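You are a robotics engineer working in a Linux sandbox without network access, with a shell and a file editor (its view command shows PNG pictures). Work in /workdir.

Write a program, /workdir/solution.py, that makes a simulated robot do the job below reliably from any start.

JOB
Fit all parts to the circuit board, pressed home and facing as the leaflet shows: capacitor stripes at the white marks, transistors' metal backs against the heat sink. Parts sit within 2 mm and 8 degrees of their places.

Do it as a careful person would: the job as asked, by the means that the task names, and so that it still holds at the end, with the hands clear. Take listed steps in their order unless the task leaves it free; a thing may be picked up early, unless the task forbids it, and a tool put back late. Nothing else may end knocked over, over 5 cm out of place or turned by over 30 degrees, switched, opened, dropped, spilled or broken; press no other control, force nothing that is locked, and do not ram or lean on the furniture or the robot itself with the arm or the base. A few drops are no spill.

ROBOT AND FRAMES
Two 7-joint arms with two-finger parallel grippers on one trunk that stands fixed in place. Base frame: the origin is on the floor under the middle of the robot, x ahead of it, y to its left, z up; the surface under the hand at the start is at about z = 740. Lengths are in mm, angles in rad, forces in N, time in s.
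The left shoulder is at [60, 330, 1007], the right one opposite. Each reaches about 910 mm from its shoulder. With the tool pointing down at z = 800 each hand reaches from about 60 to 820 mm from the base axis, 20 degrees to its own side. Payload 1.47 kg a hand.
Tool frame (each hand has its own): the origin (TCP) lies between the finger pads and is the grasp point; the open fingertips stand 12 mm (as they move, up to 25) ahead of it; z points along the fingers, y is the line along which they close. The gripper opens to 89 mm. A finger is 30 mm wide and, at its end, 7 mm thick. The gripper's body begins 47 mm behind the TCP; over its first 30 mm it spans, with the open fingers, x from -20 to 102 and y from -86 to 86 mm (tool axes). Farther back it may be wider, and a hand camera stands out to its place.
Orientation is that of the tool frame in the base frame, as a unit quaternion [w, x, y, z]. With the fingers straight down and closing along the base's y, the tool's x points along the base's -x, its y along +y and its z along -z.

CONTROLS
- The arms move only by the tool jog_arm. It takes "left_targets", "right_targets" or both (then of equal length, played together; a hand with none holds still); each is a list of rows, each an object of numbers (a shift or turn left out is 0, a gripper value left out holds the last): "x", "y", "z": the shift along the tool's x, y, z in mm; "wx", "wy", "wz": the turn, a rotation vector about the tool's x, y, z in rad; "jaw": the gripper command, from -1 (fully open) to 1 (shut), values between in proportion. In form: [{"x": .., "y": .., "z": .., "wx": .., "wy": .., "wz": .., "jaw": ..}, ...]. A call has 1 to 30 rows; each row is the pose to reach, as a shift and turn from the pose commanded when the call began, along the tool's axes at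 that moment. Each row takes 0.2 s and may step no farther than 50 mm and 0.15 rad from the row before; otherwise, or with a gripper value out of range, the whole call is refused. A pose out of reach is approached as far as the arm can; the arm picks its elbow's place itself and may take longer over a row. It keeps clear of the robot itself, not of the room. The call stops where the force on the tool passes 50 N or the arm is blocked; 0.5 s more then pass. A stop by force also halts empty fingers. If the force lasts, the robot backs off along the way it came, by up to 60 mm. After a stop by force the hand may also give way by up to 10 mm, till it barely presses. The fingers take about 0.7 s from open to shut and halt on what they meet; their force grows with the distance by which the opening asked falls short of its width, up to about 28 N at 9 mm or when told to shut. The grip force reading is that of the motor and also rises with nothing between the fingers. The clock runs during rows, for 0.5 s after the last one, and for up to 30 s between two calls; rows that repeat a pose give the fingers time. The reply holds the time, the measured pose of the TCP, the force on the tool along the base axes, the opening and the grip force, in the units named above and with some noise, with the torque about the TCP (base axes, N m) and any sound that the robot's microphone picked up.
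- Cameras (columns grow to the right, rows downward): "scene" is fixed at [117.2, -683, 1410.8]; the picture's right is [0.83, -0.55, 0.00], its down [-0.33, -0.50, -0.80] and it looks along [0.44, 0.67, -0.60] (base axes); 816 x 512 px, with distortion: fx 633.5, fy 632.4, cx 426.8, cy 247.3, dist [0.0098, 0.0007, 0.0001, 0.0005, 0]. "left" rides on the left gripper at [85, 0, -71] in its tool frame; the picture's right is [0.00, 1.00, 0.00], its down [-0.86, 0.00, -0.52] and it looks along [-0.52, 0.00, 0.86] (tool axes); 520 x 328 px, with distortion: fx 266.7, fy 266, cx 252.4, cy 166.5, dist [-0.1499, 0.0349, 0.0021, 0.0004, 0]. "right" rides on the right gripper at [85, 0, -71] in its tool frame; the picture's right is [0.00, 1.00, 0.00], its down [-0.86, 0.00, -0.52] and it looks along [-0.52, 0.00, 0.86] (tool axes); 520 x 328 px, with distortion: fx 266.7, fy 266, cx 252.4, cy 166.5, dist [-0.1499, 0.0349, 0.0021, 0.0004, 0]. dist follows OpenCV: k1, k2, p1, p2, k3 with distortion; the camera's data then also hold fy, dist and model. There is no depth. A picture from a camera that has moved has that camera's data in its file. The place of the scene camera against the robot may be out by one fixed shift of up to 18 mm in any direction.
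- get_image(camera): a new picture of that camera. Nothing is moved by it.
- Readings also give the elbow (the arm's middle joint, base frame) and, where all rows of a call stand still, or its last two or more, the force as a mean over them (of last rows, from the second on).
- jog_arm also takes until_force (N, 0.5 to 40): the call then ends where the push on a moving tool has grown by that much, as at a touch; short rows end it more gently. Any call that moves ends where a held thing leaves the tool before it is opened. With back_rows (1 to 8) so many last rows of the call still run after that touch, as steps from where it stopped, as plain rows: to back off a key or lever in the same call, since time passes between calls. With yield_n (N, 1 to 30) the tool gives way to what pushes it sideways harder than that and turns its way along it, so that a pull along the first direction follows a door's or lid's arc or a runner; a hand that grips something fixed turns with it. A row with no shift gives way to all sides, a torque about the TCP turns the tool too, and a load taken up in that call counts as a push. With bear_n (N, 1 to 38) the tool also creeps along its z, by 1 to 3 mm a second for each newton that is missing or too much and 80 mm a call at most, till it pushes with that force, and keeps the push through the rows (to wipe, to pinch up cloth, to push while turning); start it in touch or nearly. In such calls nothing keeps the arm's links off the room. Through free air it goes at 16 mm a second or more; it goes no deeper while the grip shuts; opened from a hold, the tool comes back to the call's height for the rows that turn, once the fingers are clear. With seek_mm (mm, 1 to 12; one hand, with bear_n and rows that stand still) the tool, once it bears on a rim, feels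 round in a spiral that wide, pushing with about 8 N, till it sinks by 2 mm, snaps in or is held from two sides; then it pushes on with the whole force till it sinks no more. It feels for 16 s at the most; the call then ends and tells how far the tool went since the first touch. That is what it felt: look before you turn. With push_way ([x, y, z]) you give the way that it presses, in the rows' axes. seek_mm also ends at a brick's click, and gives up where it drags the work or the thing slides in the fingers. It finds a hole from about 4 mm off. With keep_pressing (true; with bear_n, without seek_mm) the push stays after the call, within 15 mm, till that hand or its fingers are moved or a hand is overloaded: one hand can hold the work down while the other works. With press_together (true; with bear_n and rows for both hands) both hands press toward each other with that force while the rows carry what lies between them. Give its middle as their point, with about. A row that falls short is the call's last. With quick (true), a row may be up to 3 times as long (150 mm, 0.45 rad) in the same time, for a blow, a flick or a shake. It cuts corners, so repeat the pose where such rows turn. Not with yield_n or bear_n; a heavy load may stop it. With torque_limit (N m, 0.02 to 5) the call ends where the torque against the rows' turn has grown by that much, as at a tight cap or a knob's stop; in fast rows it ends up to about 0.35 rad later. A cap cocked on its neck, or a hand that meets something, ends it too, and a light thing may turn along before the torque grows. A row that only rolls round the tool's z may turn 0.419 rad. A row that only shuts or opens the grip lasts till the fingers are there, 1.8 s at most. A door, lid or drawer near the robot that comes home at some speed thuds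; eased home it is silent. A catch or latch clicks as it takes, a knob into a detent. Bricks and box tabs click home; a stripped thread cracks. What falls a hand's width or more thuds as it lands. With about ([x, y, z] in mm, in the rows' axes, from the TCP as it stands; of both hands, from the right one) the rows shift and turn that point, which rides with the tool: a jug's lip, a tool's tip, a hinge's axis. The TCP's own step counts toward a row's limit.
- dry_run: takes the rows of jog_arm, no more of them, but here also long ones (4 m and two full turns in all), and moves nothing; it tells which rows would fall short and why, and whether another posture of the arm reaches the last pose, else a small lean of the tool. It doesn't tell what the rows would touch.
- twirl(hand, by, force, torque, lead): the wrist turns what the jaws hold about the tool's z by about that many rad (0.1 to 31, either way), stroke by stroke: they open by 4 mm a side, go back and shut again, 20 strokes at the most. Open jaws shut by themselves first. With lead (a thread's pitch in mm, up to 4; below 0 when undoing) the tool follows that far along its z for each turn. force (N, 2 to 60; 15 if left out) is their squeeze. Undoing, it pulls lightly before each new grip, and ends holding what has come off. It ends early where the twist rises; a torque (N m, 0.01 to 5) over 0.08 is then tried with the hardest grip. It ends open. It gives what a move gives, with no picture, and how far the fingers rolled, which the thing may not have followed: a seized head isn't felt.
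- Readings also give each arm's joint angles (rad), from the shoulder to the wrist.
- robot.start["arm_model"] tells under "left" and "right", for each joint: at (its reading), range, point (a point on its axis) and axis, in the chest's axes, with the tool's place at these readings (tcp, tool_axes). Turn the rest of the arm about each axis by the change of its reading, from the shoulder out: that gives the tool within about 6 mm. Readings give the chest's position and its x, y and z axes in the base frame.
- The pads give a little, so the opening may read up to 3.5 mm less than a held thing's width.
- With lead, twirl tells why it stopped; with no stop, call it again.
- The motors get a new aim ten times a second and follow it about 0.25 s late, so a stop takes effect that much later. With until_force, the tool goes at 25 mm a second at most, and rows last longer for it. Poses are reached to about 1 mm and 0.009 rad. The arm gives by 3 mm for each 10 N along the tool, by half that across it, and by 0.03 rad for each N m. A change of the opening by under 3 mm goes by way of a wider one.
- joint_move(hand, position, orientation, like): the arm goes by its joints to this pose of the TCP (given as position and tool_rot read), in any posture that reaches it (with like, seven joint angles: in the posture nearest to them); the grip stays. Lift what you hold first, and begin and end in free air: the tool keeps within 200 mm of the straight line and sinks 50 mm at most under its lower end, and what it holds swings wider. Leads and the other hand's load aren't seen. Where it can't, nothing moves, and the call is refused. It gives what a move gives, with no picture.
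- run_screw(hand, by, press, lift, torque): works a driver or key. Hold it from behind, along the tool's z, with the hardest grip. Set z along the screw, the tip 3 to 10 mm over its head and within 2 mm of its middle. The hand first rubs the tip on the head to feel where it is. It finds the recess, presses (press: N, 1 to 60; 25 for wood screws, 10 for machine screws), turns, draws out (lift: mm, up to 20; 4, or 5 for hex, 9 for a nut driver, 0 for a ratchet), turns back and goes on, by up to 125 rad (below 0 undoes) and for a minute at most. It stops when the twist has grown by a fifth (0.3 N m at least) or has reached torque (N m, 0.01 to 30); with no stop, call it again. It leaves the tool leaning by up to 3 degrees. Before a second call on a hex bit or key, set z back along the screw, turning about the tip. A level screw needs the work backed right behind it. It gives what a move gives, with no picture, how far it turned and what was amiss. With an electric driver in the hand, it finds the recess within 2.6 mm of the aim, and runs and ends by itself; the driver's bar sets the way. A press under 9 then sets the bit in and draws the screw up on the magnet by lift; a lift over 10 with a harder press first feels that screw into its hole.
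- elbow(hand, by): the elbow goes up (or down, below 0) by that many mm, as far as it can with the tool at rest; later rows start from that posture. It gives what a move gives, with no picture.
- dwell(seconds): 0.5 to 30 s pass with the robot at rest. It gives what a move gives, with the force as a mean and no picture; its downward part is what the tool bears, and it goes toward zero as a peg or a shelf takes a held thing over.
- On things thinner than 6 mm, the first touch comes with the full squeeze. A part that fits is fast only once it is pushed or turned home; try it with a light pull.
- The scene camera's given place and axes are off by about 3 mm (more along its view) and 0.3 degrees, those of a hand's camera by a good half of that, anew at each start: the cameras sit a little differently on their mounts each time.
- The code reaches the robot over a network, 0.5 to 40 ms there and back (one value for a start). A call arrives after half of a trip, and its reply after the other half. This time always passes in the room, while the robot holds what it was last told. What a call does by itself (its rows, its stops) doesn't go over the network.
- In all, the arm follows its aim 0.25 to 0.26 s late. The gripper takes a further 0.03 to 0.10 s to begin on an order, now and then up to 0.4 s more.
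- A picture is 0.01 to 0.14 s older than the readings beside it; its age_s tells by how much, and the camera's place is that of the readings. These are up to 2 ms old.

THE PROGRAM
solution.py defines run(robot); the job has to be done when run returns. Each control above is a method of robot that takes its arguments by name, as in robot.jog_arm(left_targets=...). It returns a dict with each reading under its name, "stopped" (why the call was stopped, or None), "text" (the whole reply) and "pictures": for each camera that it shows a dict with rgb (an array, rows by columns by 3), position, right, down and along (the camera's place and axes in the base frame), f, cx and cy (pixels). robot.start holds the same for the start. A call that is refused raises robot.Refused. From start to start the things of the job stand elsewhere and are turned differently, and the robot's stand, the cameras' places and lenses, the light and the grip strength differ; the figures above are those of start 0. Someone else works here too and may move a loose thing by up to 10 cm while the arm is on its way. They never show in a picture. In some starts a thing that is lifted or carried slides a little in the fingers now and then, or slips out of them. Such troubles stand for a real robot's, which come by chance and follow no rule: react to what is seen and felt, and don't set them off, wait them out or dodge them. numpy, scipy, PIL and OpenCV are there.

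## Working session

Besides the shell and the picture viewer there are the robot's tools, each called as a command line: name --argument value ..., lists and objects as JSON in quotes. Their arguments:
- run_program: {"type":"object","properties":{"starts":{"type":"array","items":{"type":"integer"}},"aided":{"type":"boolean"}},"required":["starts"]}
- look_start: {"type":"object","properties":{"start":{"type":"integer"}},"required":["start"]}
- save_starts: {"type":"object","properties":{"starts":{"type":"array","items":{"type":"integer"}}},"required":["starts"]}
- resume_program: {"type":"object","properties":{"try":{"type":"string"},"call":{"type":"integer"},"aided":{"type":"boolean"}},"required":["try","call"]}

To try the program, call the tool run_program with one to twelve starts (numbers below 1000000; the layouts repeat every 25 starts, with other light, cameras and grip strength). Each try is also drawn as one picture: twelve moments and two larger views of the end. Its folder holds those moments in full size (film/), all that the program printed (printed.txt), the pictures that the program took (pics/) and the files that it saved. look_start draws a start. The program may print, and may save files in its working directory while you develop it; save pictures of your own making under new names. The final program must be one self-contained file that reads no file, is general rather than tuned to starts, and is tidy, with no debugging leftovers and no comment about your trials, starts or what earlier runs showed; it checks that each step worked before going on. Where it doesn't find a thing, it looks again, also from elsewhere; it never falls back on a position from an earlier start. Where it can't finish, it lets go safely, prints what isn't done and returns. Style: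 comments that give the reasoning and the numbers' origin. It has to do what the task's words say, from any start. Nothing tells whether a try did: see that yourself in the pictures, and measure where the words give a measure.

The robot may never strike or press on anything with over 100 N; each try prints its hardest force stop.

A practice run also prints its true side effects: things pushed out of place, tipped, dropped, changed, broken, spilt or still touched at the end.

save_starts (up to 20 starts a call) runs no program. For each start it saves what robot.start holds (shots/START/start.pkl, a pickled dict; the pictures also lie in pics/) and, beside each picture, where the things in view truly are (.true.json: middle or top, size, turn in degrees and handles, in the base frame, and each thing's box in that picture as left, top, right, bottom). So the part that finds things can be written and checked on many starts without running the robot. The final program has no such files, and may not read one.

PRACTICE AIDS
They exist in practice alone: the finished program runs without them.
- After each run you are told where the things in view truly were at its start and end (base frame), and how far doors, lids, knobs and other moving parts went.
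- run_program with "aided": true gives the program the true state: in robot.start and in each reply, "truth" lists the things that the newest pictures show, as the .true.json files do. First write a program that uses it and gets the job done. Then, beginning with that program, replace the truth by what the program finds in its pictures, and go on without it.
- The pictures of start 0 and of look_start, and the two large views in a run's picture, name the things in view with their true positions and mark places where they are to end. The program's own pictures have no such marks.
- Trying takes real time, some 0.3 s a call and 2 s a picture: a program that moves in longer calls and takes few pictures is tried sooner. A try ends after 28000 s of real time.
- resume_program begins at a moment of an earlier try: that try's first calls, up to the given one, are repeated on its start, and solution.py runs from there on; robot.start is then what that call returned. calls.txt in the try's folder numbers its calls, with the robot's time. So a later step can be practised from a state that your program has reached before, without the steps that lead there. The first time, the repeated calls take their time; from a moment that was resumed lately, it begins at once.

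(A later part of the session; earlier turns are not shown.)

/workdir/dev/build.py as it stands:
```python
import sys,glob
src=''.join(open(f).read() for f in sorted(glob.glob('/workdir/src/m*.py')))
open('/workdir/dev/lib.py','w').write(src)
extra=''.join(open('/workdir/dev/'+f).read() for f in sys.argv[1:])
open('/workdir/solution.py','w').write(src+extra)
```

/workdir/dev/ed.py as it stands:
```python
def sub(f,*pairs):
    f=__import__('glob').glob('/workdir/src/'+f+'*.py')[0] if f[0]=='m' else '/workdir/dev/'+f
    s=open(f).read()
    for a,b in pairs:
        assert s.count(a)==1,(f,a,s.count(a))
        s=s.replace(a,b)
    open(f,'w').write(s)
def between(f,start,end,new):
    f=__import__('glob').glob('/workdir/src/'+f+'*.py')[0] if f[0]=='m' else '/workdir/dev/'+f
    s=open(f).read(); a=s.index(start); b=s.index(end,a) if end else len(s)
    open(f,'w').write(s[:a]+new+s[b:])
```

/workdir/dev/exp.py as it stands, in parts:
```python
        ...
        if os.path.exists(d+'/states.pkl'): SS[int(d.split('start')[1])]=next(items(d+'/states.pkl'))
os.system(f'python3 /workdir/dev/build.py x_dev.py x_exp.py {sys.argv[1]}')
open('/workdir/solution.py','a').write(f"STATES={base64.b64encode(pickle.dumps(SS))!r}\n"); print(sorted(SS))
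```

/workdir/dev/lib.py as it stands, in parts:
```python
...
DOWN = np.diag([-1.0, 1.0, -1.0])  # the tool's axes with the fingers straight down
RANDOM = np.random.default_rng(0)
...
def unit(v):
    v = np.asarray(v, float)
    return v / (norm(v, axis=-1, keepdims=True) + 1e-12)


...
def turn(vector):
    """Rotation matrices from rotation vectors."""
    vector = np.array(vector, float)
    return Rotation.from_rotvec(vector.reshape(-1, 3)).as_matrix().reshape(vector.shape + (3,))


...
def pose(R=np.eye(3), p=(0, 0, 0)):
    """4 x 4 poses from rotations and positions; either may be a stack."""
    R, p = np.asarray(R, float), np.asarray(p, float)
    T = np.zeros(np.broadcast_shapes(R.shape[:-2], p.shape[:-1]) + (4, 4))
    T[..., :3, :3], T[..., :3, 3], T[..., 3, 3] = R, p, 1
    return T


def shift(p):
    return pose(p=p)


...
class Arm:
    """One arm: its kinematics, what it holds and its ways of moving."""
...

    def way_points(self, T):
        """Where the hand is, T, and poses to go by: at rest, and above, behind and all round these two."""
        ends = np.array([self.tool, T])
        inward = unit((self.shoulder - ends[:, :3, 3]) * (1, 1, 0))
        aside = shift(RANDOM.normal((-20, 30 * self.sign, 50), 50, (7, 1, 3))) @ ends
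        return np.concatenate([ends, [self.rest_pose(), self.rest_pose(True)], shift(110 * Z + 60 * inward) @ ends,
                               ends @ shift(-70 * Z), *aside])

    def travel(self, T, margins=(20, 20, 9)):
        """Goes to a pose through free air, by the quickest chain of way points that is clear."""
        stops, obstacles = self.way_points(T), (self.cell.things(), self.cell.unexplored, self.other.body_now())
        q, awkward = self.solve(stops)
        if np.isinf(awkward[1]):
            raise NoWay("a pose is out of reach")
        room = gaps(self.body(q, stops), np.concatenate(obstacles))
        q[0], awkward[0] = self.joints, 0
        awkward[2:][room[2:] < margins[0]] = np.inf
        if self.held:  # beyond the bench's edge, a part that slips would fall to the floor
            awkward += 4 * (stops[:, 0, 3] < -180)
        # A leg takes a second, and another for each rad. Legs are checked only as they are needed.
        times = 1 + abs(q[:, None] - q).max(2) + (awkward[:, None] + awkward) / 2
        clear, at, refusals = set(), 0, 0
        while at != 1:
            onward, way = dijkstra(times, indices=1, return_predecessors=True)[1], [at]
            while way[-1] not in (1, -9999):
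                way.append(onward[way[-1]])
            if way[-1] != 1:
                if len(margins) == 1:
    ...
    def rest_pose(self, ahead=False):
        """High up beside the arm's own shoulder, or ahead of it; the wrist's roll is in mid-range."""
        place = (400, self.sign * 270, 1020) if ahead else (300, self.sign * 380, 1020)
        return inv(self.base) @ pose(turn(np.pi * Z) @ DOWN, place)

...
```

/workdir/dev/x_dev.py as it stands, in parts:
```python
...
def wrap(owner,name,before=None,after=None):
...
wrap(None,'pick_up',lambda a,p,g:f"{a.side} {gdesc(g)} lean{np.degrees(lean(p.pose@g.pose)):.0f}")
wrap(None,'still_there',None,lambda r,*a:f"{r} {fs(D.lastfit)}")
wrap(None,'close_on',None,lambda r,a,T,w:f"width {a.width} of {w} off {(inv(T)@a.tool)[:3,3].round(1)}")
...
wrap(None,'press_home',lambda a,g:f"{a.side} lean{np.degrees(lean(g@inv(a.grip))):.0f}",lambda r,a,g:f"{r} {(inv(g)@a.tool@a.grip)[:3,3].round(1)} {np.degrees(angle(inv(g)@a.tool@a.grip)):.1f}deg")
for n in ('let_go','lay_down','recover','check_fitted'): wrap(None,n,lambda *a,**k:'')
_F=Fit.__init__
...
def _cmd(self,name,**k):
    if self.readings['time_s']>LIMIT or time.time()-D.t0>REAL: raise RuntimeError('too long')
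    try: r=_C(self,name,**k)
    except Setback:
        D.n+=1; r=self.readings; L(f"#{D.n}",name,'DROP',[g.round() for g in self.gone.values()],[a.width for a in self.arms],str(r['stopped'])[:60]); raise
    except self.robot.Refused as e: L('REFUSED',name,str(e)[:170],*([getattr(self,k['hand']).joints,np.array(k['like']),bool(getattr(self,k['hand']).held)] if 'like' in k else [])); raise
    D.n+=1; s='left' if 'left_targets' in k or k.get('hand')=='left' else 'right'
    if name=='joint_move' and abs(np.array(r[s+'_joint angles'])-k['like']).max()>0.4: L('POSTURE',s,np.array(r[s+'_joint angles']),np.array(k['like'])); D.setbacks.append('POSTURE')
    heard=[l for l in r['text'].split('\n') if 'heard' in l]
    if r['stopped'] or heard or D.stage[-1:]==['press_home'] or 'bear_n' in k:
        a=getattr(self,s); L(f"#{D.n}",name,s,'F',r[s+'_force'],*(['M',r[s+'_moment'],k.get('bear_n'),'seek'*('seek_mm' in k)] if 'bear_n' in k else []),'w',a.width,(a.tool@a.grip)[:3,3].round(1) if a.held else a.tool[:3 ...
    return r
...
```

```bash
cd /workdir; export OMP_NUM_THREADS=1 OPENBLAS_NUM_THREADS=1; cat > /tmp/e.py <<'EOF'
import sys; sys.path.insert(0,'/workdir/dev')
from ed import *
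sub('m5',('''        """Where the hand is, T, and poses to go by: at rest, and above, behind and all round these two."""
''','''        """Where the hand is, T, and poses to go by: at rest, over the foam, and above, behind and round these two."""
'''),
('''        return np.concatenate([ends, [self.rest_pose(), self.rest_pose(True)], shift(110 * Z + 60 * inward) @ ends,
                               ends @ shift(-70 * Z), *aside])
''','''        over_foam = pose(turn(np.pi * Z) @ DOWN, [(-40, self.sign * 220, z) for z in (90, 140)])
        return np.concatenate([ends, [self.rest_pose(), self.rest_pose(True)], over_foam[:len(self.cell.bench)],
                               shift(110 * Z + 60 * inward) @ ends, ends @ shift(-70 * Z), *aside])
'''),
('''        if self.held:  # beyond the bench's edge, a part that slips would fall to the floor
            awkward += 4 * (stops[:, 0, 3] < -180)
''','''        if self.held:  # a part that slips from high up or near the tray's rim may end on the floor
            x, y, z = stops[:, :3, 3].T
            awkward += np.maximum(0, z - 140) / 30 + np.maximum(0, np.maximum(-100 - x, abs(y) - 280)) / 15
'''))
sub('x_dev.py',("for n in ('let_go','lay_down','recover','check_fitted'):","for n in ('let_go','lay_down','recover','check_fitted','press_on'):"),
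("D.stage[-1:]==['press_home'] or","D.stage[-1:] in(['press_home'],['press_on']) or"),
("wrap(None,'still_there'","wrap(None,'pull_free')\nwrap(None,'still_there'"))
EOF
python3 /tmp/e.py; python3 dev/build.py x_dev.py; sed -n 1,60p dev/t_mock.py
```

```text
# whole job against a kinematic mock: counts the setbacks of the planning and motion logic
from ds import *
import lib, multiprocessing as mp, traceback, collections
gt=pickle.load(open('gt.pkl','rb'))
class Robot:
    class Refused(Exception): pass
    def __init__(s): s.start=pickle.load(open(glob.glob('/workdir/shots/*/start.pkl')[0],'rb')); s.r={k:v for k,v in s.start.items() if k not in('pictures',)}; s.r['text']=''; s.r['stopped']=None; s.r['left_force']=s.r['right_force']=[0,0,0]; s.t=0; s.n=0; s.close={}
    def put(s,side,T,q):
        *xyz,w=Rotation.from_matrix(T[:3,:3]).as_quat(); s.r=dict(s.r,text=''); s.r[side+'_position']=T[:3,3]; s.r[side+'_tool_rot']=[w,*xyz]; s.r[side+'_joint angles']=list(q); s.n+=1
    def joint_move(s,hand,position,orientation,like):
        w,*xyz=orientation; s.t+=1.1+abs(np.array(like)-s.r[hand+'_joint angles']).max(); s.put(hand,pose(Rotation.from_quat([*xyz,w]).as_matrix(),position),like); return s.r
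    def jog_arm(s,left_targets=None,right_targets=None,**k):
        a=s.cell.left if left_targets else s.cell.right; rows=left_targets or right_targets; row=rows[-1]; s.t+=0.6+0.2*len(rows)
        T=a.tool@pose(turn([row.get(c,0) for c in('wx','wy','wz')]),[row.get(c,0) for c in 'xyz']); snap=False
        if k.get('until_force')==3 and a.held and s.goal is not None: T=s.goal@inv(a.grip); snap=True
        q=a.solve(T[None])[0][0]; q[6]=a.joints[6]+(q[6]-a.joints[6]+np.pi)%(2*np.pi)-np.pi
        s.put(a.side,a.base@T,q); s.r['text']='snap'*snap
        if 'jaw' in row: s.r[a.side+'_gripper_width']=max((1-row['jaw'])*OPEN/2,s.close.get(a,0) if row['jaw']==1 else 0)
        return s.r
def one(arg):
    f,mode=arg; d=load(f); st=f.split('start')[1].split('/')[0]; r=Robot(); r.goal=None; cell=r.cell=Cell(r); out=[]; t0=time.time(); lib.RANDOM=np.random.default_rng(int(st)+SEED)
    for a in cell.arms: a.set_frames(d['arms'][a.side].base,np.eye(4))
    cell.bench=np.r_[BENCH,ROOM]; cell.leaflet=placed(d['leaflet'],LEAFLET); cell.unexplored=LOOSE_LAYER; K={k.name:k for k in cell.kinds}
    cell.parts=[Part(K[NAMES[t['name']]],gt[f,n]) for n,(t,ps) in enumerate(d['close']) if ps and 'transistor' not in t['name']]
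    cell.parts+=[Part(K['transistor'],pose(turn(np.pi*(y==229)*Z),(-5,y,-7.6))) for y in (181,229,277,325)]
    if mode=='flat':
        for p in cell.parts:
            if p.kind.name in('transistor','logic card'):
                R=turn(lib.RANDOM.uniform(0,7)*Z)@turn(lib.RANDOM.choice([-1,1])*np.pi/2*Y); P=pose(R,p.middle-R@p.kind.middle); P[2,3]+=FOAM_TOP-apply(P,p.kind.corners)[:,2].min()+lib.RANDOM.normal(0,.4); p.pose=P
    for a in cell.arms: a.draw_elbow_in()
    now=['']
    def look_at(self,part,least):
        n=len(self.close_pictures(part.middle,part.kind.radius))
        if n<3: out.append(f'{now[0]} only {n} views')
        return True
    Cell.take_stock=lambda *a:None
    Cell.look_at=look_at; Cell.search=lambda *a:None; Arm.photograph=lambda s:None; lib.View=lambda *a,**k:None; lib.still_there=lambda *a:True; lib.locate=lambda *a,**k:None
    class F: quality=2; lead=500
    def fih(kind,grip,*a): x=F(); x.pose=jiggle(kind,grip[None],0.5,0.015)[0]; return x
    lib.fit_in_hand=fih
    def cf(cell,part,home): cell.close_pictures(part.middle,part.kind.radius); part.pose=home
    if not hasattr(lib,'_co'): lib._co,lib._ph,lib._fp=lib.close_on,lib.press_home,lib.fit_part
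    def co(arm,T,w): r.close[arm]=w-GIVE; lib._co(arm,T,w)
    def ph(arm,goal):
        r.goal=goal
        try: return lib._ph(arm,goal)
        finally: r.goal=None
    def fp(*a):
        try: return lib._fp(*a)
        except Setback as e: out.append(f"{now[0]} {'>'.join(x.name for x in traceback.extract_tb(e.__traceback__)[2:] if x.name not in('co','ph'))}: {e}"); raise
    lib.close_on,lib.press_home,lib.fit_part,lib.check_fitted=co,ph,fp,cf
    try:
        for kind in cell.kinds:
            for home in kind.homes:
                now[0]=kind.name[:5]
                if mode=='flat' and kind.name not in('transistor','logic card') or not any(p.kind is kind and not p.fitted for p in cell.parts):
                    cell.parts=[p for p in cell.parts if p.kind is not kind or p.fitted]; p=Part(kind,home); p.home=home; cell.parts.append(p); continue
                why=fill(cell,kind,home)
                if why: out.append('FAILED '+kind.name+' '+why)
    except Exception: out.append(traceback.format_exc()[-700:])
```

```bash
cd /workdir; export OMP_NUM_THREADS=1 OPENBLAS_NUM_THREADS=1; cat > /tmp/e.py <<'EOF'
import sys; sys.path.insert(0,'/workdir/dev')
from ed import *
between('m5','    def way_points','    def travel','''    def way_points(self, T):
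        """Where the hand is, T, and poses to go by: at rest, and above, behind and all round these two."""
        ends, hubs = np.array([self.tool, T]), [self.rest_pose(), self.rest_pose(True)]
        if self.held:  # also low over the foam
            hubs += [pose(turn(np.pi * Z) @ DOWN, (-40, self.sign * 220, z)) for z in (90, 140)]
        inward = unit((self.shoulder - ends[:, :3, 3]) * (1, 1, 0))
        aside = shift(RANDOM.normal((-20, 30 * self.sign, 50), 50, (7, 1, 3))) @ ends
        return np.concatenate([ends, hubs, shift(110 * Z + 60 * inward) @ ends, ends @ shift(-70 * Z), *aside])

''')
sub('t_mock.py',("class F: quality=2; lead=500","class F: quality=2; lead=500; score=100"),
("lib.still_there=lambda *a:True;","lib.still_there=lambda *a:True; lib.align=lambda *a:None;"),
("lib.View=lambda *a,**k:None;","lib.View=lambda *a,**k:None; Arm.photograph=lambda s:type('P',(),{'arm':s})();"))
EOF
python3 /tmp/e.py; python3 dev/build.py x_dev.py; sed -n 60,80p dev/t_mock.py; cd dev; time timeout 560 python3 t_mock.py 2>&1 | tail -30
```

```text
    except Exception: out.append(traceback.format_exc()[-700:])
    return f'{st}: sim {r.t:.0f} calls {r.n} cpu {time.time()-t0:.0f} | '+' | '.join(out)
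SEED=int(sys.argv[2]) if len(sys.argv)>2 else 0
if __name__=='__main__':
    with mp.Pool(2) as P:
        for o in P.imap(one,[(f,sys.argv[1]) for f in FILES if len(sys.argv)<4 or f.split('start')[1].split('/')[0] in sys.argv[3:]],1): print(o[:900],flush=True)
Traceback (most recent call last):
  File "/workdir/dev/t_mock.py", line 65, in <module>
    for o in P.imap(one,[(f,sys.argv[1]) for f in FILES if len(sys.argv)<4 or f.split('start')[1].split('/')[0] in sys.argv[3:]],1): print(o[:900],flush=True)
                            ~~~~~~~~^^^
IndexError: list index out of range
real	0m1.947s
user	0m1.819s
sys	0m0.120s
```

```bash
cd /workdir/dev; export OMP_NUM_THREADS=1 OPENBLAS_NUM_THREADS=1; time timeout 560 python3 t_mock.py all 2>&1 | tail -30
```

```text
0: sim 1298 calls 625 cpu 58 | 
11: sim 1279 calls 614 cpu 53 | 
18: sim 1257 calls 594 cpu 68 | 
2: sim 1241 calls 592 cpu 67 | 
22: sim 1527 calls 733 cpu 82 | heat  : it can't be brought home as it is held
24: sim 1197 calls 574 cpu 77 | 
3: sim 1242 calls 589 cpu 60 | 
4: sim 1206 calls 568 cpu 67 | 
7: sim 1317 calls 630 cpu 70 | 
8: sim 1228 calls 580 cpu 61 | 
9: sim 1204 calls 583 cpu 55 | 
real	6m41.072s
user	12m7.272s
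sys	0m2.785s
```

```bash
cd /workdir; export OMP_NUM_THREADS=1 OPENBLAS_NUM_THREADS=1; python3 dev/build.py x_dev.py; python3 -c "import ast;ast.parse(open('solution.py').read())"; tail -5 solution.py | cut -c1-150; pgrep -af python | head; ls runs | tail -3; free -m
```

```text
    if STATE: resumed(robot)
    try: _run(robot)
    except Exception: print(traceback.format_exc()[-900:]); print(traceback.format_exc(),file=D.log,flush=True)
    import resource
    print('sim',round(D.cell.readings['time_s']),'real',round(time.time()-D.t0),'cpu',round(time.process_time()),'MB',resource.getrusage(0).ru_maxrss/
018_start6
018_start7
019_start11
               total        used        free      shared  buff/cache   available
Mem:            3987         316        3745          13          98        3670
Swap:              0           0           0
```

run_program --starts '[1,8,11,13,14,15,16,17,18,19,20,21]' --aided true

```text
start 1: the program ran to its end; ended at 1902 s after 1028 calls; force stops 0; side effects: none; picture: runs/020_start1/film.png
truly, at the start (base frame, mm): power transistor middle [640.0, 236.0, 771.0], turned -90.0 degrees; power transistor middle [640.0, 188.0, 771.0], turned -90.0 degrees; power transistor middle [640.0, 140.0, 771.0], turned 90.0 degrees; power transistor middle [640.0, 92.0, 771.0], turned -90.0 degrees; heat sink middle [813.0, 139.0, 750.0], turned -90.0 degrees; capacitor middle [705.0, -279.0, 776.0], turned -90.0 degrees; capacitor middle [705.0, -339.0, 776.0], turned 0.0 degrees; capacitor middle [748.0, -496.0, 752.0], turned 179.0 degrees; choke coil middle [522.0, -338.0, 766.0], turned 108.0 degrees; relay middle [765.0, -348.0, 768.0], turned -18.0 degrees; screw terminal middle [546.0, 32.0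, 758.0], turned -111.0 degrees; screw terminal middle [471.0, 202.0, 758.0], turned -17.0 degrees; logic card middle [574.0, 96.0, 772.0], turned -90.0 degrees; orange blade fuse middle [756.0, -238.0, 755.0], turned 87.0 degrees; yellow blade fuse middle [501.0, -31.0, 755.0], turned -47.0 degrees
truly, at the end (base frame, mm): power transistor middle [684.0, -71.0, 778.0], turned -90.0 degrees; power transistor middle [684.0, -143.0, 778.0], turned -90.0 degrees; power transistor middle [684.0, -107.0, 778.0], turned -90.0 degrees; power transistor middle [684.0, -35.0, 779.0], turned -90.0 degrees; heat sink middle [697.0, -89.0, 785.0], turned -90.0 degrees; capacitor middle [643.0, -8.0, 783.0], turned -90.0 degrees; capacitor middle [643.0, -88.0, 783.0], turned -90.0 degrees; capacitor middle [643.0, -49.0, 783.0], turned -90.0 degrees; choke coil middle [643.0, -129.0, 781.0], turned -90.0 degrees; relay middle [643.0, -171.0, 788.0], turned -90.0 degrees; screw terminal middle [593.0, -5.0, 776.0], turned -90.0 degrees; screw terminal middle [593.0, -40.0, 776.0], turned -90.0 degrees; logic card middle [595.0, -87.0, 788.0], turned -90.0 degrees; orange blade fuse middle [595.0, -132.0, 786.0], turned -90.0 degrees; yellow blade fuse middle [595.0, -172.0, 786.0], turned -90.0 degrees
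sim 1902 real 3684 cpu 229 MB 325 calls 1028 insp 33 | transistor3@322 inspect: it can't be made out in the fingers | transistor3@335 inspect: it can't be made out in the fingers | transistor3@348 inspect: it can't be made out in the fingers | transistor3@362 inspect: it can't be made out in the fingers | transistor3@376 inspect: it can't be made out in the fingers | transistor3@388 inspect: it can't be made out in the fingers | transistor3@401 inspect: it can't be made out in the fingers | transistor3@417 inspect: it can't be made out in the fingers | POSTURE | yellow fuse1@1499 pick_up: the arm was stopped on its way: stopped (left hand): the arm was blocked; the commanded pose is now the measured one

start 8: the program ran to its end; ended at 1663 s after 915 calls; force stops 0; side effects: none; picture: runs/020_start8/film.png
truly, at the start (base frame, mm): power transistor middle [440.0, 286.0, 771.0], turned -90.0 degrees; power transistor middle [440.0, 238.0, 771.0], turned -90.0 degrees; power transistor middle [440.0, 190.0, 771.0], turned 90.0 degrees; power transistor middle [440.0, 142.0, 771.0], turned -90.0 degrees; heat sink middle [528.0, 270.0, 778.0], turned 138.0 degrees; capacitor middle [621.0, -193.0, 753.0], turned 86.0 degrees; capacitor middle [597.0, -322.0, 753.0], turned -174.0 degrees; capacitor middle [629.0, -365.0, 753.0], turned -145.0 degrees; choke coil middle [300.0, -100.0, 759.0], turned 45.0 degrees; relay middle [260.0, -192.0, 768.0], turned 22.0 degrees; screw terminal middle [297.0, 143.0, 758.0], turned 136.0 degrees; screw terminal middle [557.0, 142.0, 758.0], turned 71.0 degrees; logic card middle [374.0, 146.0, 772.0], turned -90.0 degrees; orange blade fuse middle [552.0, -202.0, 760.0], turned 103.0 degrees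; yellow blade fuse middle [337.0, 10.0, 755.0], turned -123.0 degrees; circuit board fixture middle [445.0, -39.0, 766.0], turned -90.0 degrees
truly, at the end (base frame, mm): power transistor middle [483.0, -58.0, 779.0], turned -90.0 degrees; power transistor middle [483.0, -21.0, 778.0], turned -90.0 degrees; power transistor middle [483.0, 15.0, 778.0], turned -90.0 degrees; heat sink middle [497.0, -39.0, 785.0], turned -90.0 degrees; capacitor middle [443.0, 40.0, 783.0], turned -90.0 degrees; capacitor middle [443.0, 1.0, 783.0], turned -90.0 degrees; capacitor middle [443.0, -38.0, 783.0], turned -90.0 degrees; choke coil middle [443.0, -79.0, 781.0], turned 90.0 degrees; relay middle [443.0, -121.0, 788.0], turned -90.0 degrees; screw terminal middle [393.0, 9.0, 776.0], turned -90.0 degrees; screw terminal middle [393.0, 45.0, 776.0], turned -90.0 degrees; logic card middle [395.0, -37.0, 788.0], turned -90.0 degrees; orange blade fuse middle [395.0, -83.0, 786.0], turned -90.0 degrees; yellow blade fuse middle [395.0, -122.0, 786.0], turned 90.0 degrees; circuit board fixture middle [445.0, -39.0, 766.0], turned -90.0 degrees
sim 1663 real 3154 cpu 174 MB 407 calls 915 insp 23 | relay1@849 close_on: the fingers did not close on it as they should

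start 11: the program ran to its end; ended at 2879 s after 1477 calls; force stops 0; side effects: pcb relay is still touched; picture: runs/020_start11/film.png
truly, at the start (base frame, mm): power transistor middle [490.0, 336.0, 771.0], turned -90.0 degrees; power transistor middle [490.0, 288.0, 771.0], turned -90.0 degrees; power transistor middle [490.0, 240.0, 771.0], turned 90.0 degrees; power transistor middle [490.0, 192.0, 771.0], turned -90.0 degrees; heat sink middle [642.0, 222.0, 758.0], turned 80.0 degrees; capacitor middle [550.0, -203.0, 776.0], turned -78.0 degrees; capacitor middle [638.0, -290.0, 760.0], turned -21.0 degrees; capacitor middle [656.0, -336.0, 759.0], turned 65.0 degrees; choke coil middle [361.0, -274.0, 759.0], turned 144.0 degrees; relay middle [676.0, -287.0, 754.0], turned -136.0 degrees; screw terminal middle [336.0, 64.0, 758.0], turned -111.0 degrees; screw terminal middle [356.0, 342.0, 758.0], turned 83.0 degrees; logic card middle [424.0, 196.0, 772.0], turned -90.0 degrees; orange blade fuse middle [612.0, -167.0, 755.0], turned -100.0 degrees; yellow blade fuse middle [357.0, -115.0, 755.0], turned 145.0 degrees; circuit board fixture middle [495.0, 11.0, 766.0], turned -90.0 degrees
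truly, at the end (base frame, mm): heat sink middle [542.0, 7.0, 785.0], turned -91.0 degrees; capacitor middle [480.0, -182.0, 776.0], turned -86.0 degrees; capacitor middle [488.0, 48.0, 783.0], turned -91.0 degrees; choke coil middle [354.0, -273.0, 759.0], turned 143.0 degrees; relay middle [536.0, -240.0, 836.0], turned 137.0 degrees; screw terminal middle [332.0, 64.0, 758.0], turned -112.0 degrees; screw terminal middle [356.0, 341.0, 758.0], turned 82.0 degrees; logic card middle [421.0, 194.0, 772.0], turned -91.0 degrees; orange blade fuse middle [606.0, -172.0, 755.0], turned -101.0 degrees; yellow blade fuse middle [349.0, -117.0, 755.0], turned 145.0 degrees; circuit board fixture middle [490.0, 8.0, 766.0], turned -91.0 degrees; controller job board middle [455.0, 9.0, 751.0], turned -91.0 degrees; controller leaflet middle [798.0, 86.0, 873.0], turned -95.0 degrees
views = insist(show, holder)
  File "solution.py", line 2057, in insist
    return action(*arguments)
  File "solution.py", line 2046, in show
    viewer.park()
    ~~~~~~~~~~~^^
  File "solution.py", line 1376, in park
    self.travel(self.rest_pose())
    ~~~~~~~~~~~^^^^^^^^^^^^^^^^^^
  File "solution.py", line 1324, in travel
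    if self.swing(stops[way[1]], q[way[1]]):
       ~~~~~~~~~~^^^^^^^^^^^^^^^^^^^^^^^^^^
  File "solution.py", line 1346, in swing
    reply = self.cell.command("joint_move", hand=self.side, position=goal[:3, 3].tolist(),
                              orientation=[float(c) for c in (w, *xyz)], like=way[k].tolist())
  File "solution.py", line 2358, in _cmd
    if self.readings['time_s']>LIMIT or time.time()-D.t0>REAL: raise RuntimeError('too long')
                                                               ^^^^^^^^^^^^^^^^^^^^^^^^^^^^^^
RuntimeError: too long

sim 2879 real 5401 cpu 272 MB 385 calls 1477 insp 47 | transistor3@261 inspect: it slipped out of the fingers | heat sink1@508 press_home: it slipped out of the fingers | capacitor1@691 pull_free: it could not be lifted | capacitor1@730 inspect: it slipped out of the fingers | capacitor3@1024 pull_free: it could not be lifted | capacitor3@1211 check_fitted: it does not sit in its place as it should | capacitor3@1254 pull_free: it could not be lifted | capacitor3@1410 check_fitted: it does not sit in its place as it should | capacitor3@1436 pull_free: it could not be lifted | capacitor3@1466 pull_free: it could not be lifted | capacitor3@1509 inspect: it slipped out of the fingers | capacitor3@1646 check_fitted: it does not sit in its place as it should | capacitor3@1675 pull_free: it could not be lifted | capacitor3@1725 press_home: it slipped out of the fingers | capacitor3@1916 inspect: it slipped out of the fingers | relay1@2398 inspect:

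start 13: the program did not end by itself; ended at 463 s after 257 calls; force stops 0; side effects: pcb sink is still touched; picture: runs/020_start13/film.png
truly, at the start (base frame, mm): power transistor middle [590.0, 336.0, 771.0], turned -90.0 degrees; power transistor middle [590.0, 288.0, 771.0], turned -90.0 degrees; power transistor middle [590.0, 240.0, 771.0], turned 90.0 degrees; power transistor middle [590.0, 192.0, 771.0], turned -90.0 degrees; heat sink middle [742.0, 232.0, 757.0], turned 91.0 degrees; capacitor middle [655.0, -179.0, 776.0], turned -90.0 degrees; capacitor middle [705.0, -176.0, 763.0], turned 166.0 degrees; capacitor middle [666.0, -390.0, 752.0], turned -166.0 degrees; choke coil middle [445.0, -310.0, 759.0], turned 86.0 degrees; relay middle [559.0, -397.0, 754.0], turned 69.0 degrees; screw terminal middle [554.0, 393.0, 753.0], turned 20.0 degrees; screw terminal middle [450.0, 344.0, 758.0], turned 173.0 degrees; logic card middle [524.0, 196.0, 772.0], turned -90.0 degrees; orange blade fuse middle [739.0, -132.0, 751.0], turned 97.0 degrees; yellow blade fuse middle [452.0, -56.0, 755.0], turned -165.0 degrees; controller job board middle [560.0, 11.0, 751.0], turned -90.0 degrees
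truly, at the end (base frame, mm): power transistor middle [634.0, 29.0, 778.0], turned -90.0 degrees; power transistor middle [634.0, -7.0, 778.0], turned -90.0 degrees; power transistor middle [634.0, -42.0, 778.0], turned -90.0 degrees; power transistor middle [634.0, 65.0, 778.0], turned -90.0 degrees; heat sink middle [635.0, 211.0, 862.0], turned 0.0 degrees; capacitor middle [655.0, -179.0, 776.0], turned -90.0 degrees; capacitor middle [705.0, -176.0, 763.0], turned 167.0 degrees; capacitor middle [666.0, -390.0, 752.0], turned -166.0 degrees; relay middle [559.0, -397.0, 754.0], turned 69.0 degrees; screw terminal middle [554.0, 393.0, 753.0], turned 20.0 degrees; screw terminal middle [450.0, 344.0, 758.0], turned 173.0 degrees; logic card middle [524.0, 196.0, 772.0], turned -90.0 degrees; orange blade fuse middle [739.0, -132.0, 749.0], turned 96.0 degrees; yellow blade fuse middle [452.0, -56.0, 755.0], turned -165.0 degrees; circuit board fixture middle [595.0, 11.0, 766.0], turned -90.0 degrees; controller job board middle [560.0, 11.0, 751.0], turned -90.0 degrees

start 14: the program ran to its end; ended at 1729 s after 929 calls; force stops 0; side effects: none; picture: runs/020_start14/film.png
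truly, at the start (base frame, mm): power transistor middle [540.0, 236.0, 771.0], turned -90.0 degrees; power transistor middle [540.0, 188.0, 771.0], turned -90.0 degrees; power transistor middle [540.0, 140.0, 771.0], turned 90.0 degrees; power transistor middle [540.0, 92.0, 771.0], turned -90.0 degrees; heat sink middle [697.0, 149.0, 751.0], turned -90.0 degrees; capacitor middle [658.0, -288.0, 763.0], turned 17.0 degrees; capacitor middle [605.0, -339.0, 776.0], turned 0.0 degrees; capacitor middle [607.0, -508.0, 753.0], turned 125.0 degrees; choke coil middle [690.0, -406.0, 754.0], turned 132.0 degrees; relay middle [385.0, -207.0, 768.0], turned 33.0 degrees; screw terminal middle [362.0, 25.0, 758.0], turned 128.0 degrees; screw terminal middle [401.0, -105.0, 758.0], turned -102.0 degrees; logic card middle [474.0, 96.0, 772.0], turned -90.0 degrees; orange blade fuse middle [394.0, -381.0, 755.0], turned 23.0 degrees; yellow blade fuse middle [657.0, -188.0, 755.0], turned 44.0 degrees; circuit board fixture middle [545.0, -89.0, 766.0], turned -90.0 degrees
truly, at the end (base frame, mm): power transistor middle [584.0, -143.0, 778.0], turned -90.0 degrees; power transistor middle [584.0, -107.0, 778.0], turned -90.0 degrees; power transistor middle [584.0, -34.0, 778.0], turned -90.0 degrees; power transistor middle [584.0, -71.0, 778.0], turned -90.0 degrees; heat sink middle [597.0, -89.0, 785.0], turned -90.0 degrees; capacitor middle [543.0, -8.0, 783.0], turned -90.0 degrees; capacitor middle [543.0, -89.0, 783.0], turned -90.0 degrees; capacitor middle [543.0, -49.0, 783.0], turned -90.0 degrees; choke coil middle [543.0, -129.0, 781.0], turned -90.0 degrees; relay middle [543.0, -171.0, 788.0], turned -90.0 degrees; screw terminal middle [493.0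, -41.0, 776.0], turned -90.0 degrees; screw terminal middle [493.0, -5.0, 776.0], turned -90.0 degrees; logic card middle [495.0, -87.0, 788.0], turned -90.0 degrees; orange blade fuse middle [495.0, -133.0, 786.0], turned -90.0 degrees; yellow blade fuse middle [495.0, -172.0, 786.0], turned -90.0 degrees
sim 1729 real 3391 cpu 180 MB 352 calls 929 insp 25 |

start 15: the program ran to its end; ended at 2786 s after 1530 calls; force stops 0; side effects: none; picture: runs/020_start15/film.png
truly, at the start (base frame, mm): power transistor middle [540.0, 286.0, 771.0], turned -90.0 degrees; power transistor middle [540.0, 238.0, 771.0], turned -90.0 degrees; power transistor middle [540.0, 190.0, 771.0], turned 90.0 degrees; power transistor middle [540.0, 142.0, 771.0], turned -90.0 degrees; heat sink middle [610.0, 211.0, 778.0], turned -90.0 degrees; capacitor middle [693.0, -263.0, 752.0], turned -90.0 degrees; capacitor middle [670.0, -333.0, 770.0], turned -158.0 degrees; capacitor middle [673.0, -366.0, 768.0], turned 177.0 degrees; choke coil middle [393.0, -6.0, 759.0], turned 71.0 degrees; relay middle [373.0, -301.0, 768.0], turned -15.0 degrees; screw terminal middle [391.0, 302.0, 758.0], turned 126.0 degrees; screw terminal middle [713.0, 185.0, 747.0], turned -71.0 degrees; logic card middle [474.0, 146.0, 772.0], turned -90.0 degrees; orange blade fuse middle [584.0, -421.0, 744.0], turned 85.0 degrees; yellow blade fuse middle [433.0, -9.0, 755.0], turned -148.0 degrees; circuit board fixture middle [545.0, -39.0, 766.0], turned -90.0 degrees
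truly, at the end (base frame, mm): power transistor middle [584.0, -21.0, 778.0], turned -90.0 degrees; power transistor middle [586.0, -96.0, 781.0], turned -90.0 degrees; power transistor middle [584.0, -57.0, 778.0], turned -90.0 degrees; power transistor middle [584.0, 15.0, 778.0], turned -90.0 degrees; heat sink middle [599.0, -39.0, 786.0], turned -90.0 degrees; capacitor middle [543.0, -39.0, 783.0], turned -90.0 degrees; capacitor middle [543.0, 1.0, 783.0], turned -90.0 degrees; capacitor middle [543.0, 41.0, 783.0], turned -90.0 degrees; choke coil middle [543.0, -79.0, 781.0], turned 90.0 degrees; relay middle [543.0, -121.0, 788.0], turned -91.0 degrees; screw terminal middle [493.0, 9.0, 776.0], turned -90.0 degrees; screw terminal middle [493.0, 45.0, 776.0], turned -90.0 degrees; logic card middle [495.0, -37.0, 788.0], turned -90.0 degrees; orange blade fuse middle [495.0, -83.0, 786.0], turned -90.0 degrees; yellow blade fuse middle [495.0, -122.0, 786.0], turned -90.0 degrees
sim 2786 real 5027 cpu 285 MB 378 calls 1530 insp 45 | heat sink1@487 inspect: it slipped out of the fingers | heat sink1@637 inspect: it slipped out of the fingers | heat sink1@699 hand_over: it slipped out of the fingers | heat sink1@813 inspect: it slipped out of the fingers | heat sink1@950 press_home: it slipped out of the fingers | heat sink1@1128 inspect: it slipped out of the fingers | heat sink1@1244 inspect: it slipped out of the fingers | capacitor3@1680 pick_up: it slipped out of the fingers | orange fuse1@2368 close_on: the fingers did not close on it as they should | orange fuse1@2393 close_on: the fingers did not close on it as they should | orange fuse1@2426 close_on: the fingers did not close on it as they should | orange fuse1@2453 close_on: the fingers did not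 close on it as they should | orange fuse1@2490 close_on: the fingers did not close on it as they should

start 16: the program ran to its end; ended at 1714 s after 945 calls; force stops 0; side effects: none; picture: runs/020_start16/film.png
truly, at the start (base frame, mm): power transistor middle [540.0, 386.0, 771.0], turned -90.0 degrees; power transistor middle [540.0, 338.0, 771.0], turned -90.0 degrees; power transistor middle [540.0, 290.0, 771.0], turned 90.0 degrees; power transistor middle [540.0, 242.0, 771.0], turned -90.0 degrees; heat sink middle [610.0, 311.0, 778.0], turned -90.0 degrees; capacitor middle [671.0, -59.0, 764.0], turned 168.0 degrees; capacitor middle [706.0, -172.0, 752.0], turned 164.0 degrees; capacitor middle [733.0, -226.0, 753.0], turned -177.0 degrees; choke coil middle [447.0, -15.0, 759.0], turned 128.0 degrees; relay middle [576.0, -360.0, 754.0], turned 175.0 degrees; screw terminal middle [387.0, 257.0, 758.0], turned -66.0 degrees; screw terminal middle [696.0, 120.0, 747.0], turned -105.0 degrees; logic card middle [474.0, 246.0, 772.0], turned -90.0 degrees; orange blade fuse middle [380.0, -237.0, 755.0], turned -21.0 degrees; yellow blade fuse middle [362.0, 91.0, 755.0], turned -8.0 degrees; circuit board fixture middle [545.0, 61.0, 766.0], turned -90.0 degrees
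truly, at the end (base frame, mm): power transistor middle [584.0, 43.0, 778.0], turned -90.0 degrees; power transistor middle [584.0, 79.0, 778.0], turned -90.0 degrees; power transistor middle [584.0, 115.0, 778.0], turned -90.0 degrees; heat sink middle [597.0, 61.0, 785.0], turned -90.0 degrees; capacitor middle [543.0, 141.0, 783.0], turned -90.0 degrees; capacitor middle [543.0, 100.0, 783.0], turned -90.0 degrees; capacitor middle [543.0, 61.0, 783.0], turned -90.0 degrees; choke coil middle [543.0, 21.0, 781.0], turned 90.0 degrees; relay middle [543.0, -21.0, 788.0], turned -90.0 degrees; screw terminal middle [493.0, 145.0, 776.0], turned -90.0 degrees; screw terminal middle [493.0, 109.0, 776.0], turned -90.0 degrees; logic card middle [495.0, 63.0, 788.0], turned -90.0 degrees; orange blade fuse middle [495.0, 17.0, 786.0], turned -90.0 degrees; yellow blade fuse middle [495.0, -22.0, 786.0], turned 90.0 degrees
sim 1714 real 3383 cpu 229 MB 358 calls 942 insp 24 |

start 17: the program ran to its end; ended at 1590 s after 856 calls; force stops 0; side effects: none; picture: runs/020_start17/film.png
truly, at the start (base frame, mm): power transistor middle [540.0, 286.0, 771.0], turned -90.0 degrees; power transistor middle [540.0, 238.0, 771.0], turned -90.0 degrees; power transistor middle [540.0, 190.0, 771.0], turned 90.0 degrees; power transistor middle [540.0, 142.0, 771.0], turned -90.0 degrees; heat sink middle [610.0, 211.0, 778.0], turned -90.0 degrees; capacitor middle [605.0, -229.0, 776.0], turned -90.0 degrees; capacitor middle [714.0, -306.0, 759.0], turned -108.0 degrees; capacitor middle [650.0, -456.0, 753.0], turned -144.0 degrees; choke coil middle [397.0, -353.0, 759.0], turned 146.0 degrees; relay middle [661.0, -233.0, 768.0],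 turned 2.0 degrees; screw terminal middle [384.0, 70.0, 758.0], turned -31.0 degrees; screw terminal middle [379.0, 171.0, 758.0], turned -13.0 degrees; logic card middle [474.0, 146.0, 772.0], turned -90.0 degrees; orange blade fuse middle [703.0, -364.0, 744.0], turned -3.0 degrees; yellow blade fuse middle [365.0, -152.0, 755.0], turned -52.0 degrees; circuit board fixture middle [545.0, -39.0, 766.0], turned -90.0 degrees
truly, at the end (base frame, mm): power transistor middle [584.0, 15.0, 778.0], turned -90.0 degrees; power transistor middle [584.0, -93.0, 778.0], turned -90.0 degrees; power transistor middle [584.0, -57.0, 778.0], turned -90.0 degrees; power transistor middle [584.0, -20.0, 779.0], turned -90.0 degrees; heat sink middle [597.0, -39.0, 785.0], turned -90.0 degrees; capacitor middle [543.0, 40.0, 784.0], turned -90.0 degrees; capacitor middle [543.0, 0.0, 783.0], turned -90.0 degrees; capacitor middle [543.0, -39.0, 783.0], turned -90.0 degrees; choke coil middle [543.0, -79.0, 781.0], turned 90.0 degrees; relay middle [543.0, -121.0, 788.0], turned -90.0 degrees; screw terminal middle [493.0, 45.0, 776.0], turned -90.0 degrees; screw terminal middle [493.0, 9.0, 777.0], turned -90.0 degrees; logic card middle [495.0, -37.0, 788.0], turned -90.0 degrees; orange blade fuse middle [495.0, -83.0, 786.0], turned -90.0 degrees; yellow blade fuse middle [495.0, -122.0, 786.0], turned -90.0 degrees
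sim 1590 real 3190 cpu 178 MB 365 calls 856 insp 22 |

start 18: the program ran to its end; ended at 1890 s after 1038 calls; force stops 0; side effects: none; picture: runs/020_start18/film.png
truly, at the start (base frame, mm): power transistor middle [440.0, 286.0, 771.0], turned -90.0 degrees; power transistor middle [440.0, 238.0, 771.0], turned -90.0 degrees; power transistor middle [440.0, 190.0, 771.0], turned 90.0 degrees; power transistor middle [440.0, 142.0, 771.0], turned -90.0 degrees; heat sink middle [604.0, 173.0, 763.0], turned 90.0 degrees; capacitor middle [572.0, -177.0, 764.0], turned -157.0 degrees; capacitor middle [596.0, -293.0, 752.0], turned -104.0 degrees; capacitor middle [570.0, -426.0, 759.0], turned 19.0 degrees; choke coil middle [302.0, -284.0, 759.0], turned -41.0 degrees; relay middle [607.0, -146.0, 757.0], turned 27.0 degrees; screw terminal middle [249.0, 171.0, 758.0], turned 55.0 degrees; screw terminal middle [416.0, 357.0, 747.0], turned -29.0 degrees; logic card middle [374.0, 146.0, 772.0], turned -90.0 degrees; orange blade fuse middle [589.0, -232.0, 751.0], turned 7.0 degrees; yellow blade fuse middle [271.0, -41.0, 755.0], turned -52.0 degrees; circuit board fixture middle [445.0, -39.0, 766.0], turned -90.0 degrees
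truly, at the end (base frame, mm): power transistor middle [484.0, -93.0, 778.0], turned -90.0 degrees; power transistor middle [484.0, 15.0, 778.0], turned -90.0 degrees; power transistor middle [484.0, -57.0, 778.0], turned -90.0 degrees; power transistor middle [484.0, -21.0, 778.0], turned -90.0 degrees; heat sink middle [497.0, -39.0, 785.0], turned -90.0 degrees; capacitor middle [443.0, -38.0, 783.0], turned -90.0 degrees; capacitor middle [443.0, 40.0, 784.0], turned -90.0 degrees; capacitor middle [443.0, 1.0, 783.0], turned -90.0 degrees; choke coil middle [443.0, -79.0, 781.0], turned -90.0 degrees; screw terminal middle [393.0, 9.0, 776.0], turned -90.0 degrees; screw terminal middle [393.0, 45.0, 776.0], turned -90.0 degrees; logic card middle [395.0, -37.0, 788.0], turned -90.0 degrees; orange blade fuse middle [395.0, -83.0, 786.0], turned 90.0 degrees; yellow blade fuse middle [395.0, -122.0, 786.0], turned -90.0 degrees; circuit board fixture middle [445.0, -39.0, 766.0], turned -90.0 degrees
sim 1890 real 3613 cpu 244 MB 357 calls 1038 insp 29 | transistor4@366 inspect: it slipped out of the fingers | transistor4@428 pick_up: it slipped out of the fingers | heat sink1@574 inspect: it can't be made out in the fingers | relay1@1036 inspect: it slipped out of the fingers

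start 19: the program ran to its end; ended at 1783 s after 966 calls; force stops 0; side effects: none; picture: runs/020_start19/film.png
truly, at the start (base frame, mm): power transistor middle [490.0, 336.0, 771.0], turned -90.0 degrees; power transistor middle [490.0, 288.0, 771.0], turned -90.0 degrees; power transistor middle [490.0, 240.0, 771.0], turned 90.0 degrees; power transistor middle [490.0, 192.0, 771.0], turned -90.0 degrees; heat sink middle [684.0, 284.0, 750.0], turned 69.0 degrees; capacitor middle [555.0, -179.0, 776.0], turned -90.0 degrees; capacitor middle [663.0, -293.0, 753.0], turned 91.0 degrees; capacitor middle [518.0, -397.0, 753.0], turned -12.0 degrees; choke coil middle [337.0, -224.0, 759.0], turned 79.0 degrees; relay middle [654.0, -41.0, 757.0], turned -34.0 degrees; screw terminal middle [369.0, 270.0, 763.0], turned -107.0 degrees; screw terminal middle [597.0, 87.0, 758.0], turned 46.0 degrees; logic card middle [424.0, 196.0, 772.0], turned -90.0 degrees; orange blade fuse middle [343.0, 0.0, 755.0], turned 121.0 degrees; yellow blade fuse middle [673.0, -252.0, 744.0], turned 56.0 degrees; circuit board fixture middle [495.0, 11.0, 766.0], turned -90.0 degrees
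truly, at the end (base frame, mm): power transistor middle [534.0, -7.0, 778.0], turned -90.0 degrees; power transistor middle [534.0, 28.0, 778.0], turned -90.0 degrees; power transistor middle [534.0, 64.0, 778.0], turned -90.0 degrees; power transistor middle [534.0, -43.0, 778.0], turned -90.0 degrees; heat sink middle [547.0, 11.0, 785.0], turned -90.0 degrees; capacitor middle [493.0, 91.0, 784.0], turned -90.0 degrees; capacitor middle [493.0, 10.0, 783.0], turned -90.0 degrees; capacitor middle [493.0, 52.0, 783.0], turned -90.0 degrees; choke coil middle [493.0, -29.0, 781.0], turned 90.0 degrees; relay middle [493.0, -71.0, 788.0], turned -90.0 degrees; screw terminal middle [443.0, 59.0, 776.0], turned -90.0 degrees; screw terminal middle [443.0, 95.0, 776.0], turned -90.0 degrees; logic card middle [445.0, 13.0, 788.0], turned -90.0 degrees; orange blade fuse middle [445.0, -33.0, 786.0], turned -90.0 degrees; yellow blade fuse middle [445.0, -72.0, 786.0], turned -90.0 degrees
sim 1783 real 3533 cpu 226 MB 377 calls 966 insp 26 | heat sink1@504 inspect: it slipped out of the fingers | terminal1@1228 inspect: it slipped out of the fingers

start 20: the program ran to its end; ended at 1677 s after 895 calls; force stops 0; side effects: none; picture: runs/020_start20/film.png
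truly, at the start (base frame, mm): power transistor middle [540.0, 286.0, 771.0], turned -90.0 degrees; power transistor middle [540.0, 238.0, 771.0], turned -90.0 degrees; power transistor middle [540.0, 190.0, 771.0], turned 90.0 degrees; power transistor middle [540.0, 142.0, 771.0], turned -90.0 degrees; heat sink middle [610.0, 211.0, 778.0], turned -90.0 degrees; capacitor middle [698.0, -171.0, 752.0], turned -139.0 degrees; capacitor middle [719.0, -267.0, 753.0], turned -134.0 degrees; capacitor middle [605.0, -349.0, 776.0], turned 90.0 degrees; choke coil middle [431.0, -52.0, 759.0], turned 140.0 degrees; relay middle [368.0, -200.0, 768.0], turned -166.0 degrees; screw terminal middle [674.0, 200.0, 763.0], turned 90.0 degrees; screw terminal middle [395.0, 16.0, 758.0], turned 79.0 degrees; logic card middle [474.0, 146.0, 772.0], turned -90.0 degrees; orange blade fuse middle [703.0, -305.0, 744.0], turned 35.0 degrees; yellow blade fuse middle [408.0, -238.0, 755.0], turned -103.0 degrees; circuit board fixture middle [545.0, -39.0, 766.0], turned -90.0 degrees
truly, at the end (base frame, mm): power transistor middle [584.0, -57.0, 778.0], turned -90.0 degrees; power transistor middle [584.0, -21.0, 778.0], turned -90.0 degrees; power transistor middle [584.0, -93.0, 778.0], turned -90.0 degrees; power transistor middle [584.0, 15.0, 778.0], turned -90.0 degrees; heat sink middle [597.0, -39.0, 785.0], turned -90.0 degrees; capacitor middle [543.0, 42.0, 783.0], turned -90.0 degrees; capacitor middle [543.0, -38.0, 783.0], turned -90.0 degrees; capacitor middle [543.0, 1.0, 783.0], turned -90.0 degrees; relay middle [543.0, -121.0, 788.0], turned -90.0 degrees; screw terminal middle [493.0, 10.0, 776.0], turned -90.0 degrees; screw terminal middle [493.0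, 46.0, 776.0], turned -90.0 degrees; logic card middle [495.0, -37.0, 788.0], turned -90.0 degrees
sim 1676 real 3374 cpu 196 MB 364 calls 895 insp 23 |

start 21: the program ran to its end; ended at 1724 s after 915 calls; force stops 0; side effects: none; picture: runs/020_start21/film.png
truly, at the start (base frame, mm): power transistor middle [540.0, 386.0, 771.0], turned -90.0 degrees; power transistor middle [540.0, 338.0, 771.0], turned -90.0 degrees; power transistor middle [540.0, 290.0, 771.0], turned 90.0 degrees; power transistor middle [540.0, 242.0, 771.0], turned -90.0 degrees; heat sink middle [610.0, 311.0, 778.0], turned -90.0 degrees; capacitor middle [705.0, -87.0, 753.0], turned -91.0 degrees; capacitor middle [605.0, -189.0, 776.0], turned 0.0 degrees; capacitor middle [632.0, -346.0, 753.0], turned 46.0 degrees; choke coil middle [407.0, 45.0, 760.0], turned 9.0 degrees; relay middle [666.0, -222.0, 765.0], turned -29.0 degrees; screw terminal middle [461.0, 492.0, 747.0], turned -23.0 degrees; screw terminal middle [710.0, 287.0, 747.0], turned -43.0 degrees; logic card middle [474.0, 246.0, 772.0], turned -90.0 degrees; orange blade fuse middle [371.0, -267.0, 755.0], turned 129.0 degrees; yellow blade fuse middle [410.0, 12.0, 755.0], turned -42.0 degrees; circuit board fixture middle [545.0, 61.0, 766.0], turned -90.0 degrees
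truly, at the end (base frame, mm): power transistor middle [584.0, 79.0, 778.0], turned -90.0 degrees; power transistor middle [584.0, 43.0, 778.0], turned -90.0 degrees; power transistor middle [584.0, 7.0, 778.0], turned -90.0 degrees; power transistor middle [584.0, 115.0, 778.0], turned -90.0 degrees; heat sink middle [597.0, 61.0, 785.0], turned -90.0 degrees; capacitor middle [543.0, 141.0, 783.0], turned -90.0 degrees; capacitor middle [543.0, 62.0, 783.0], turned -90.0 degrees; capacitor middle [543.0, 101.0, 783.0], turned -90.0 degrees; choke coil middle [543.0, 21.0, 781.0], turned -90.0 degrees; relay middle [543.0, -21.0, 788.0], turned -91.0 degrees; screw terminal middle [493.0, 109.0, 776.0], turned -90.0 degrees; screw terminal middle [493.0, 145.0, 776.0], turned -90.0 degrees; logic card middle [495.0, 63.0, 788.0], turned -90.0 degrees; orange blade fuse middle [495.0, 17.0, 786.0], turned 90.0 degrees; yellow blade fuse middle [495.0, -22.0, 786.0], turned -90.0 degrees
sim 1724 real 3475 cpu 224 MB 374 calls 914 insp 24 |
```

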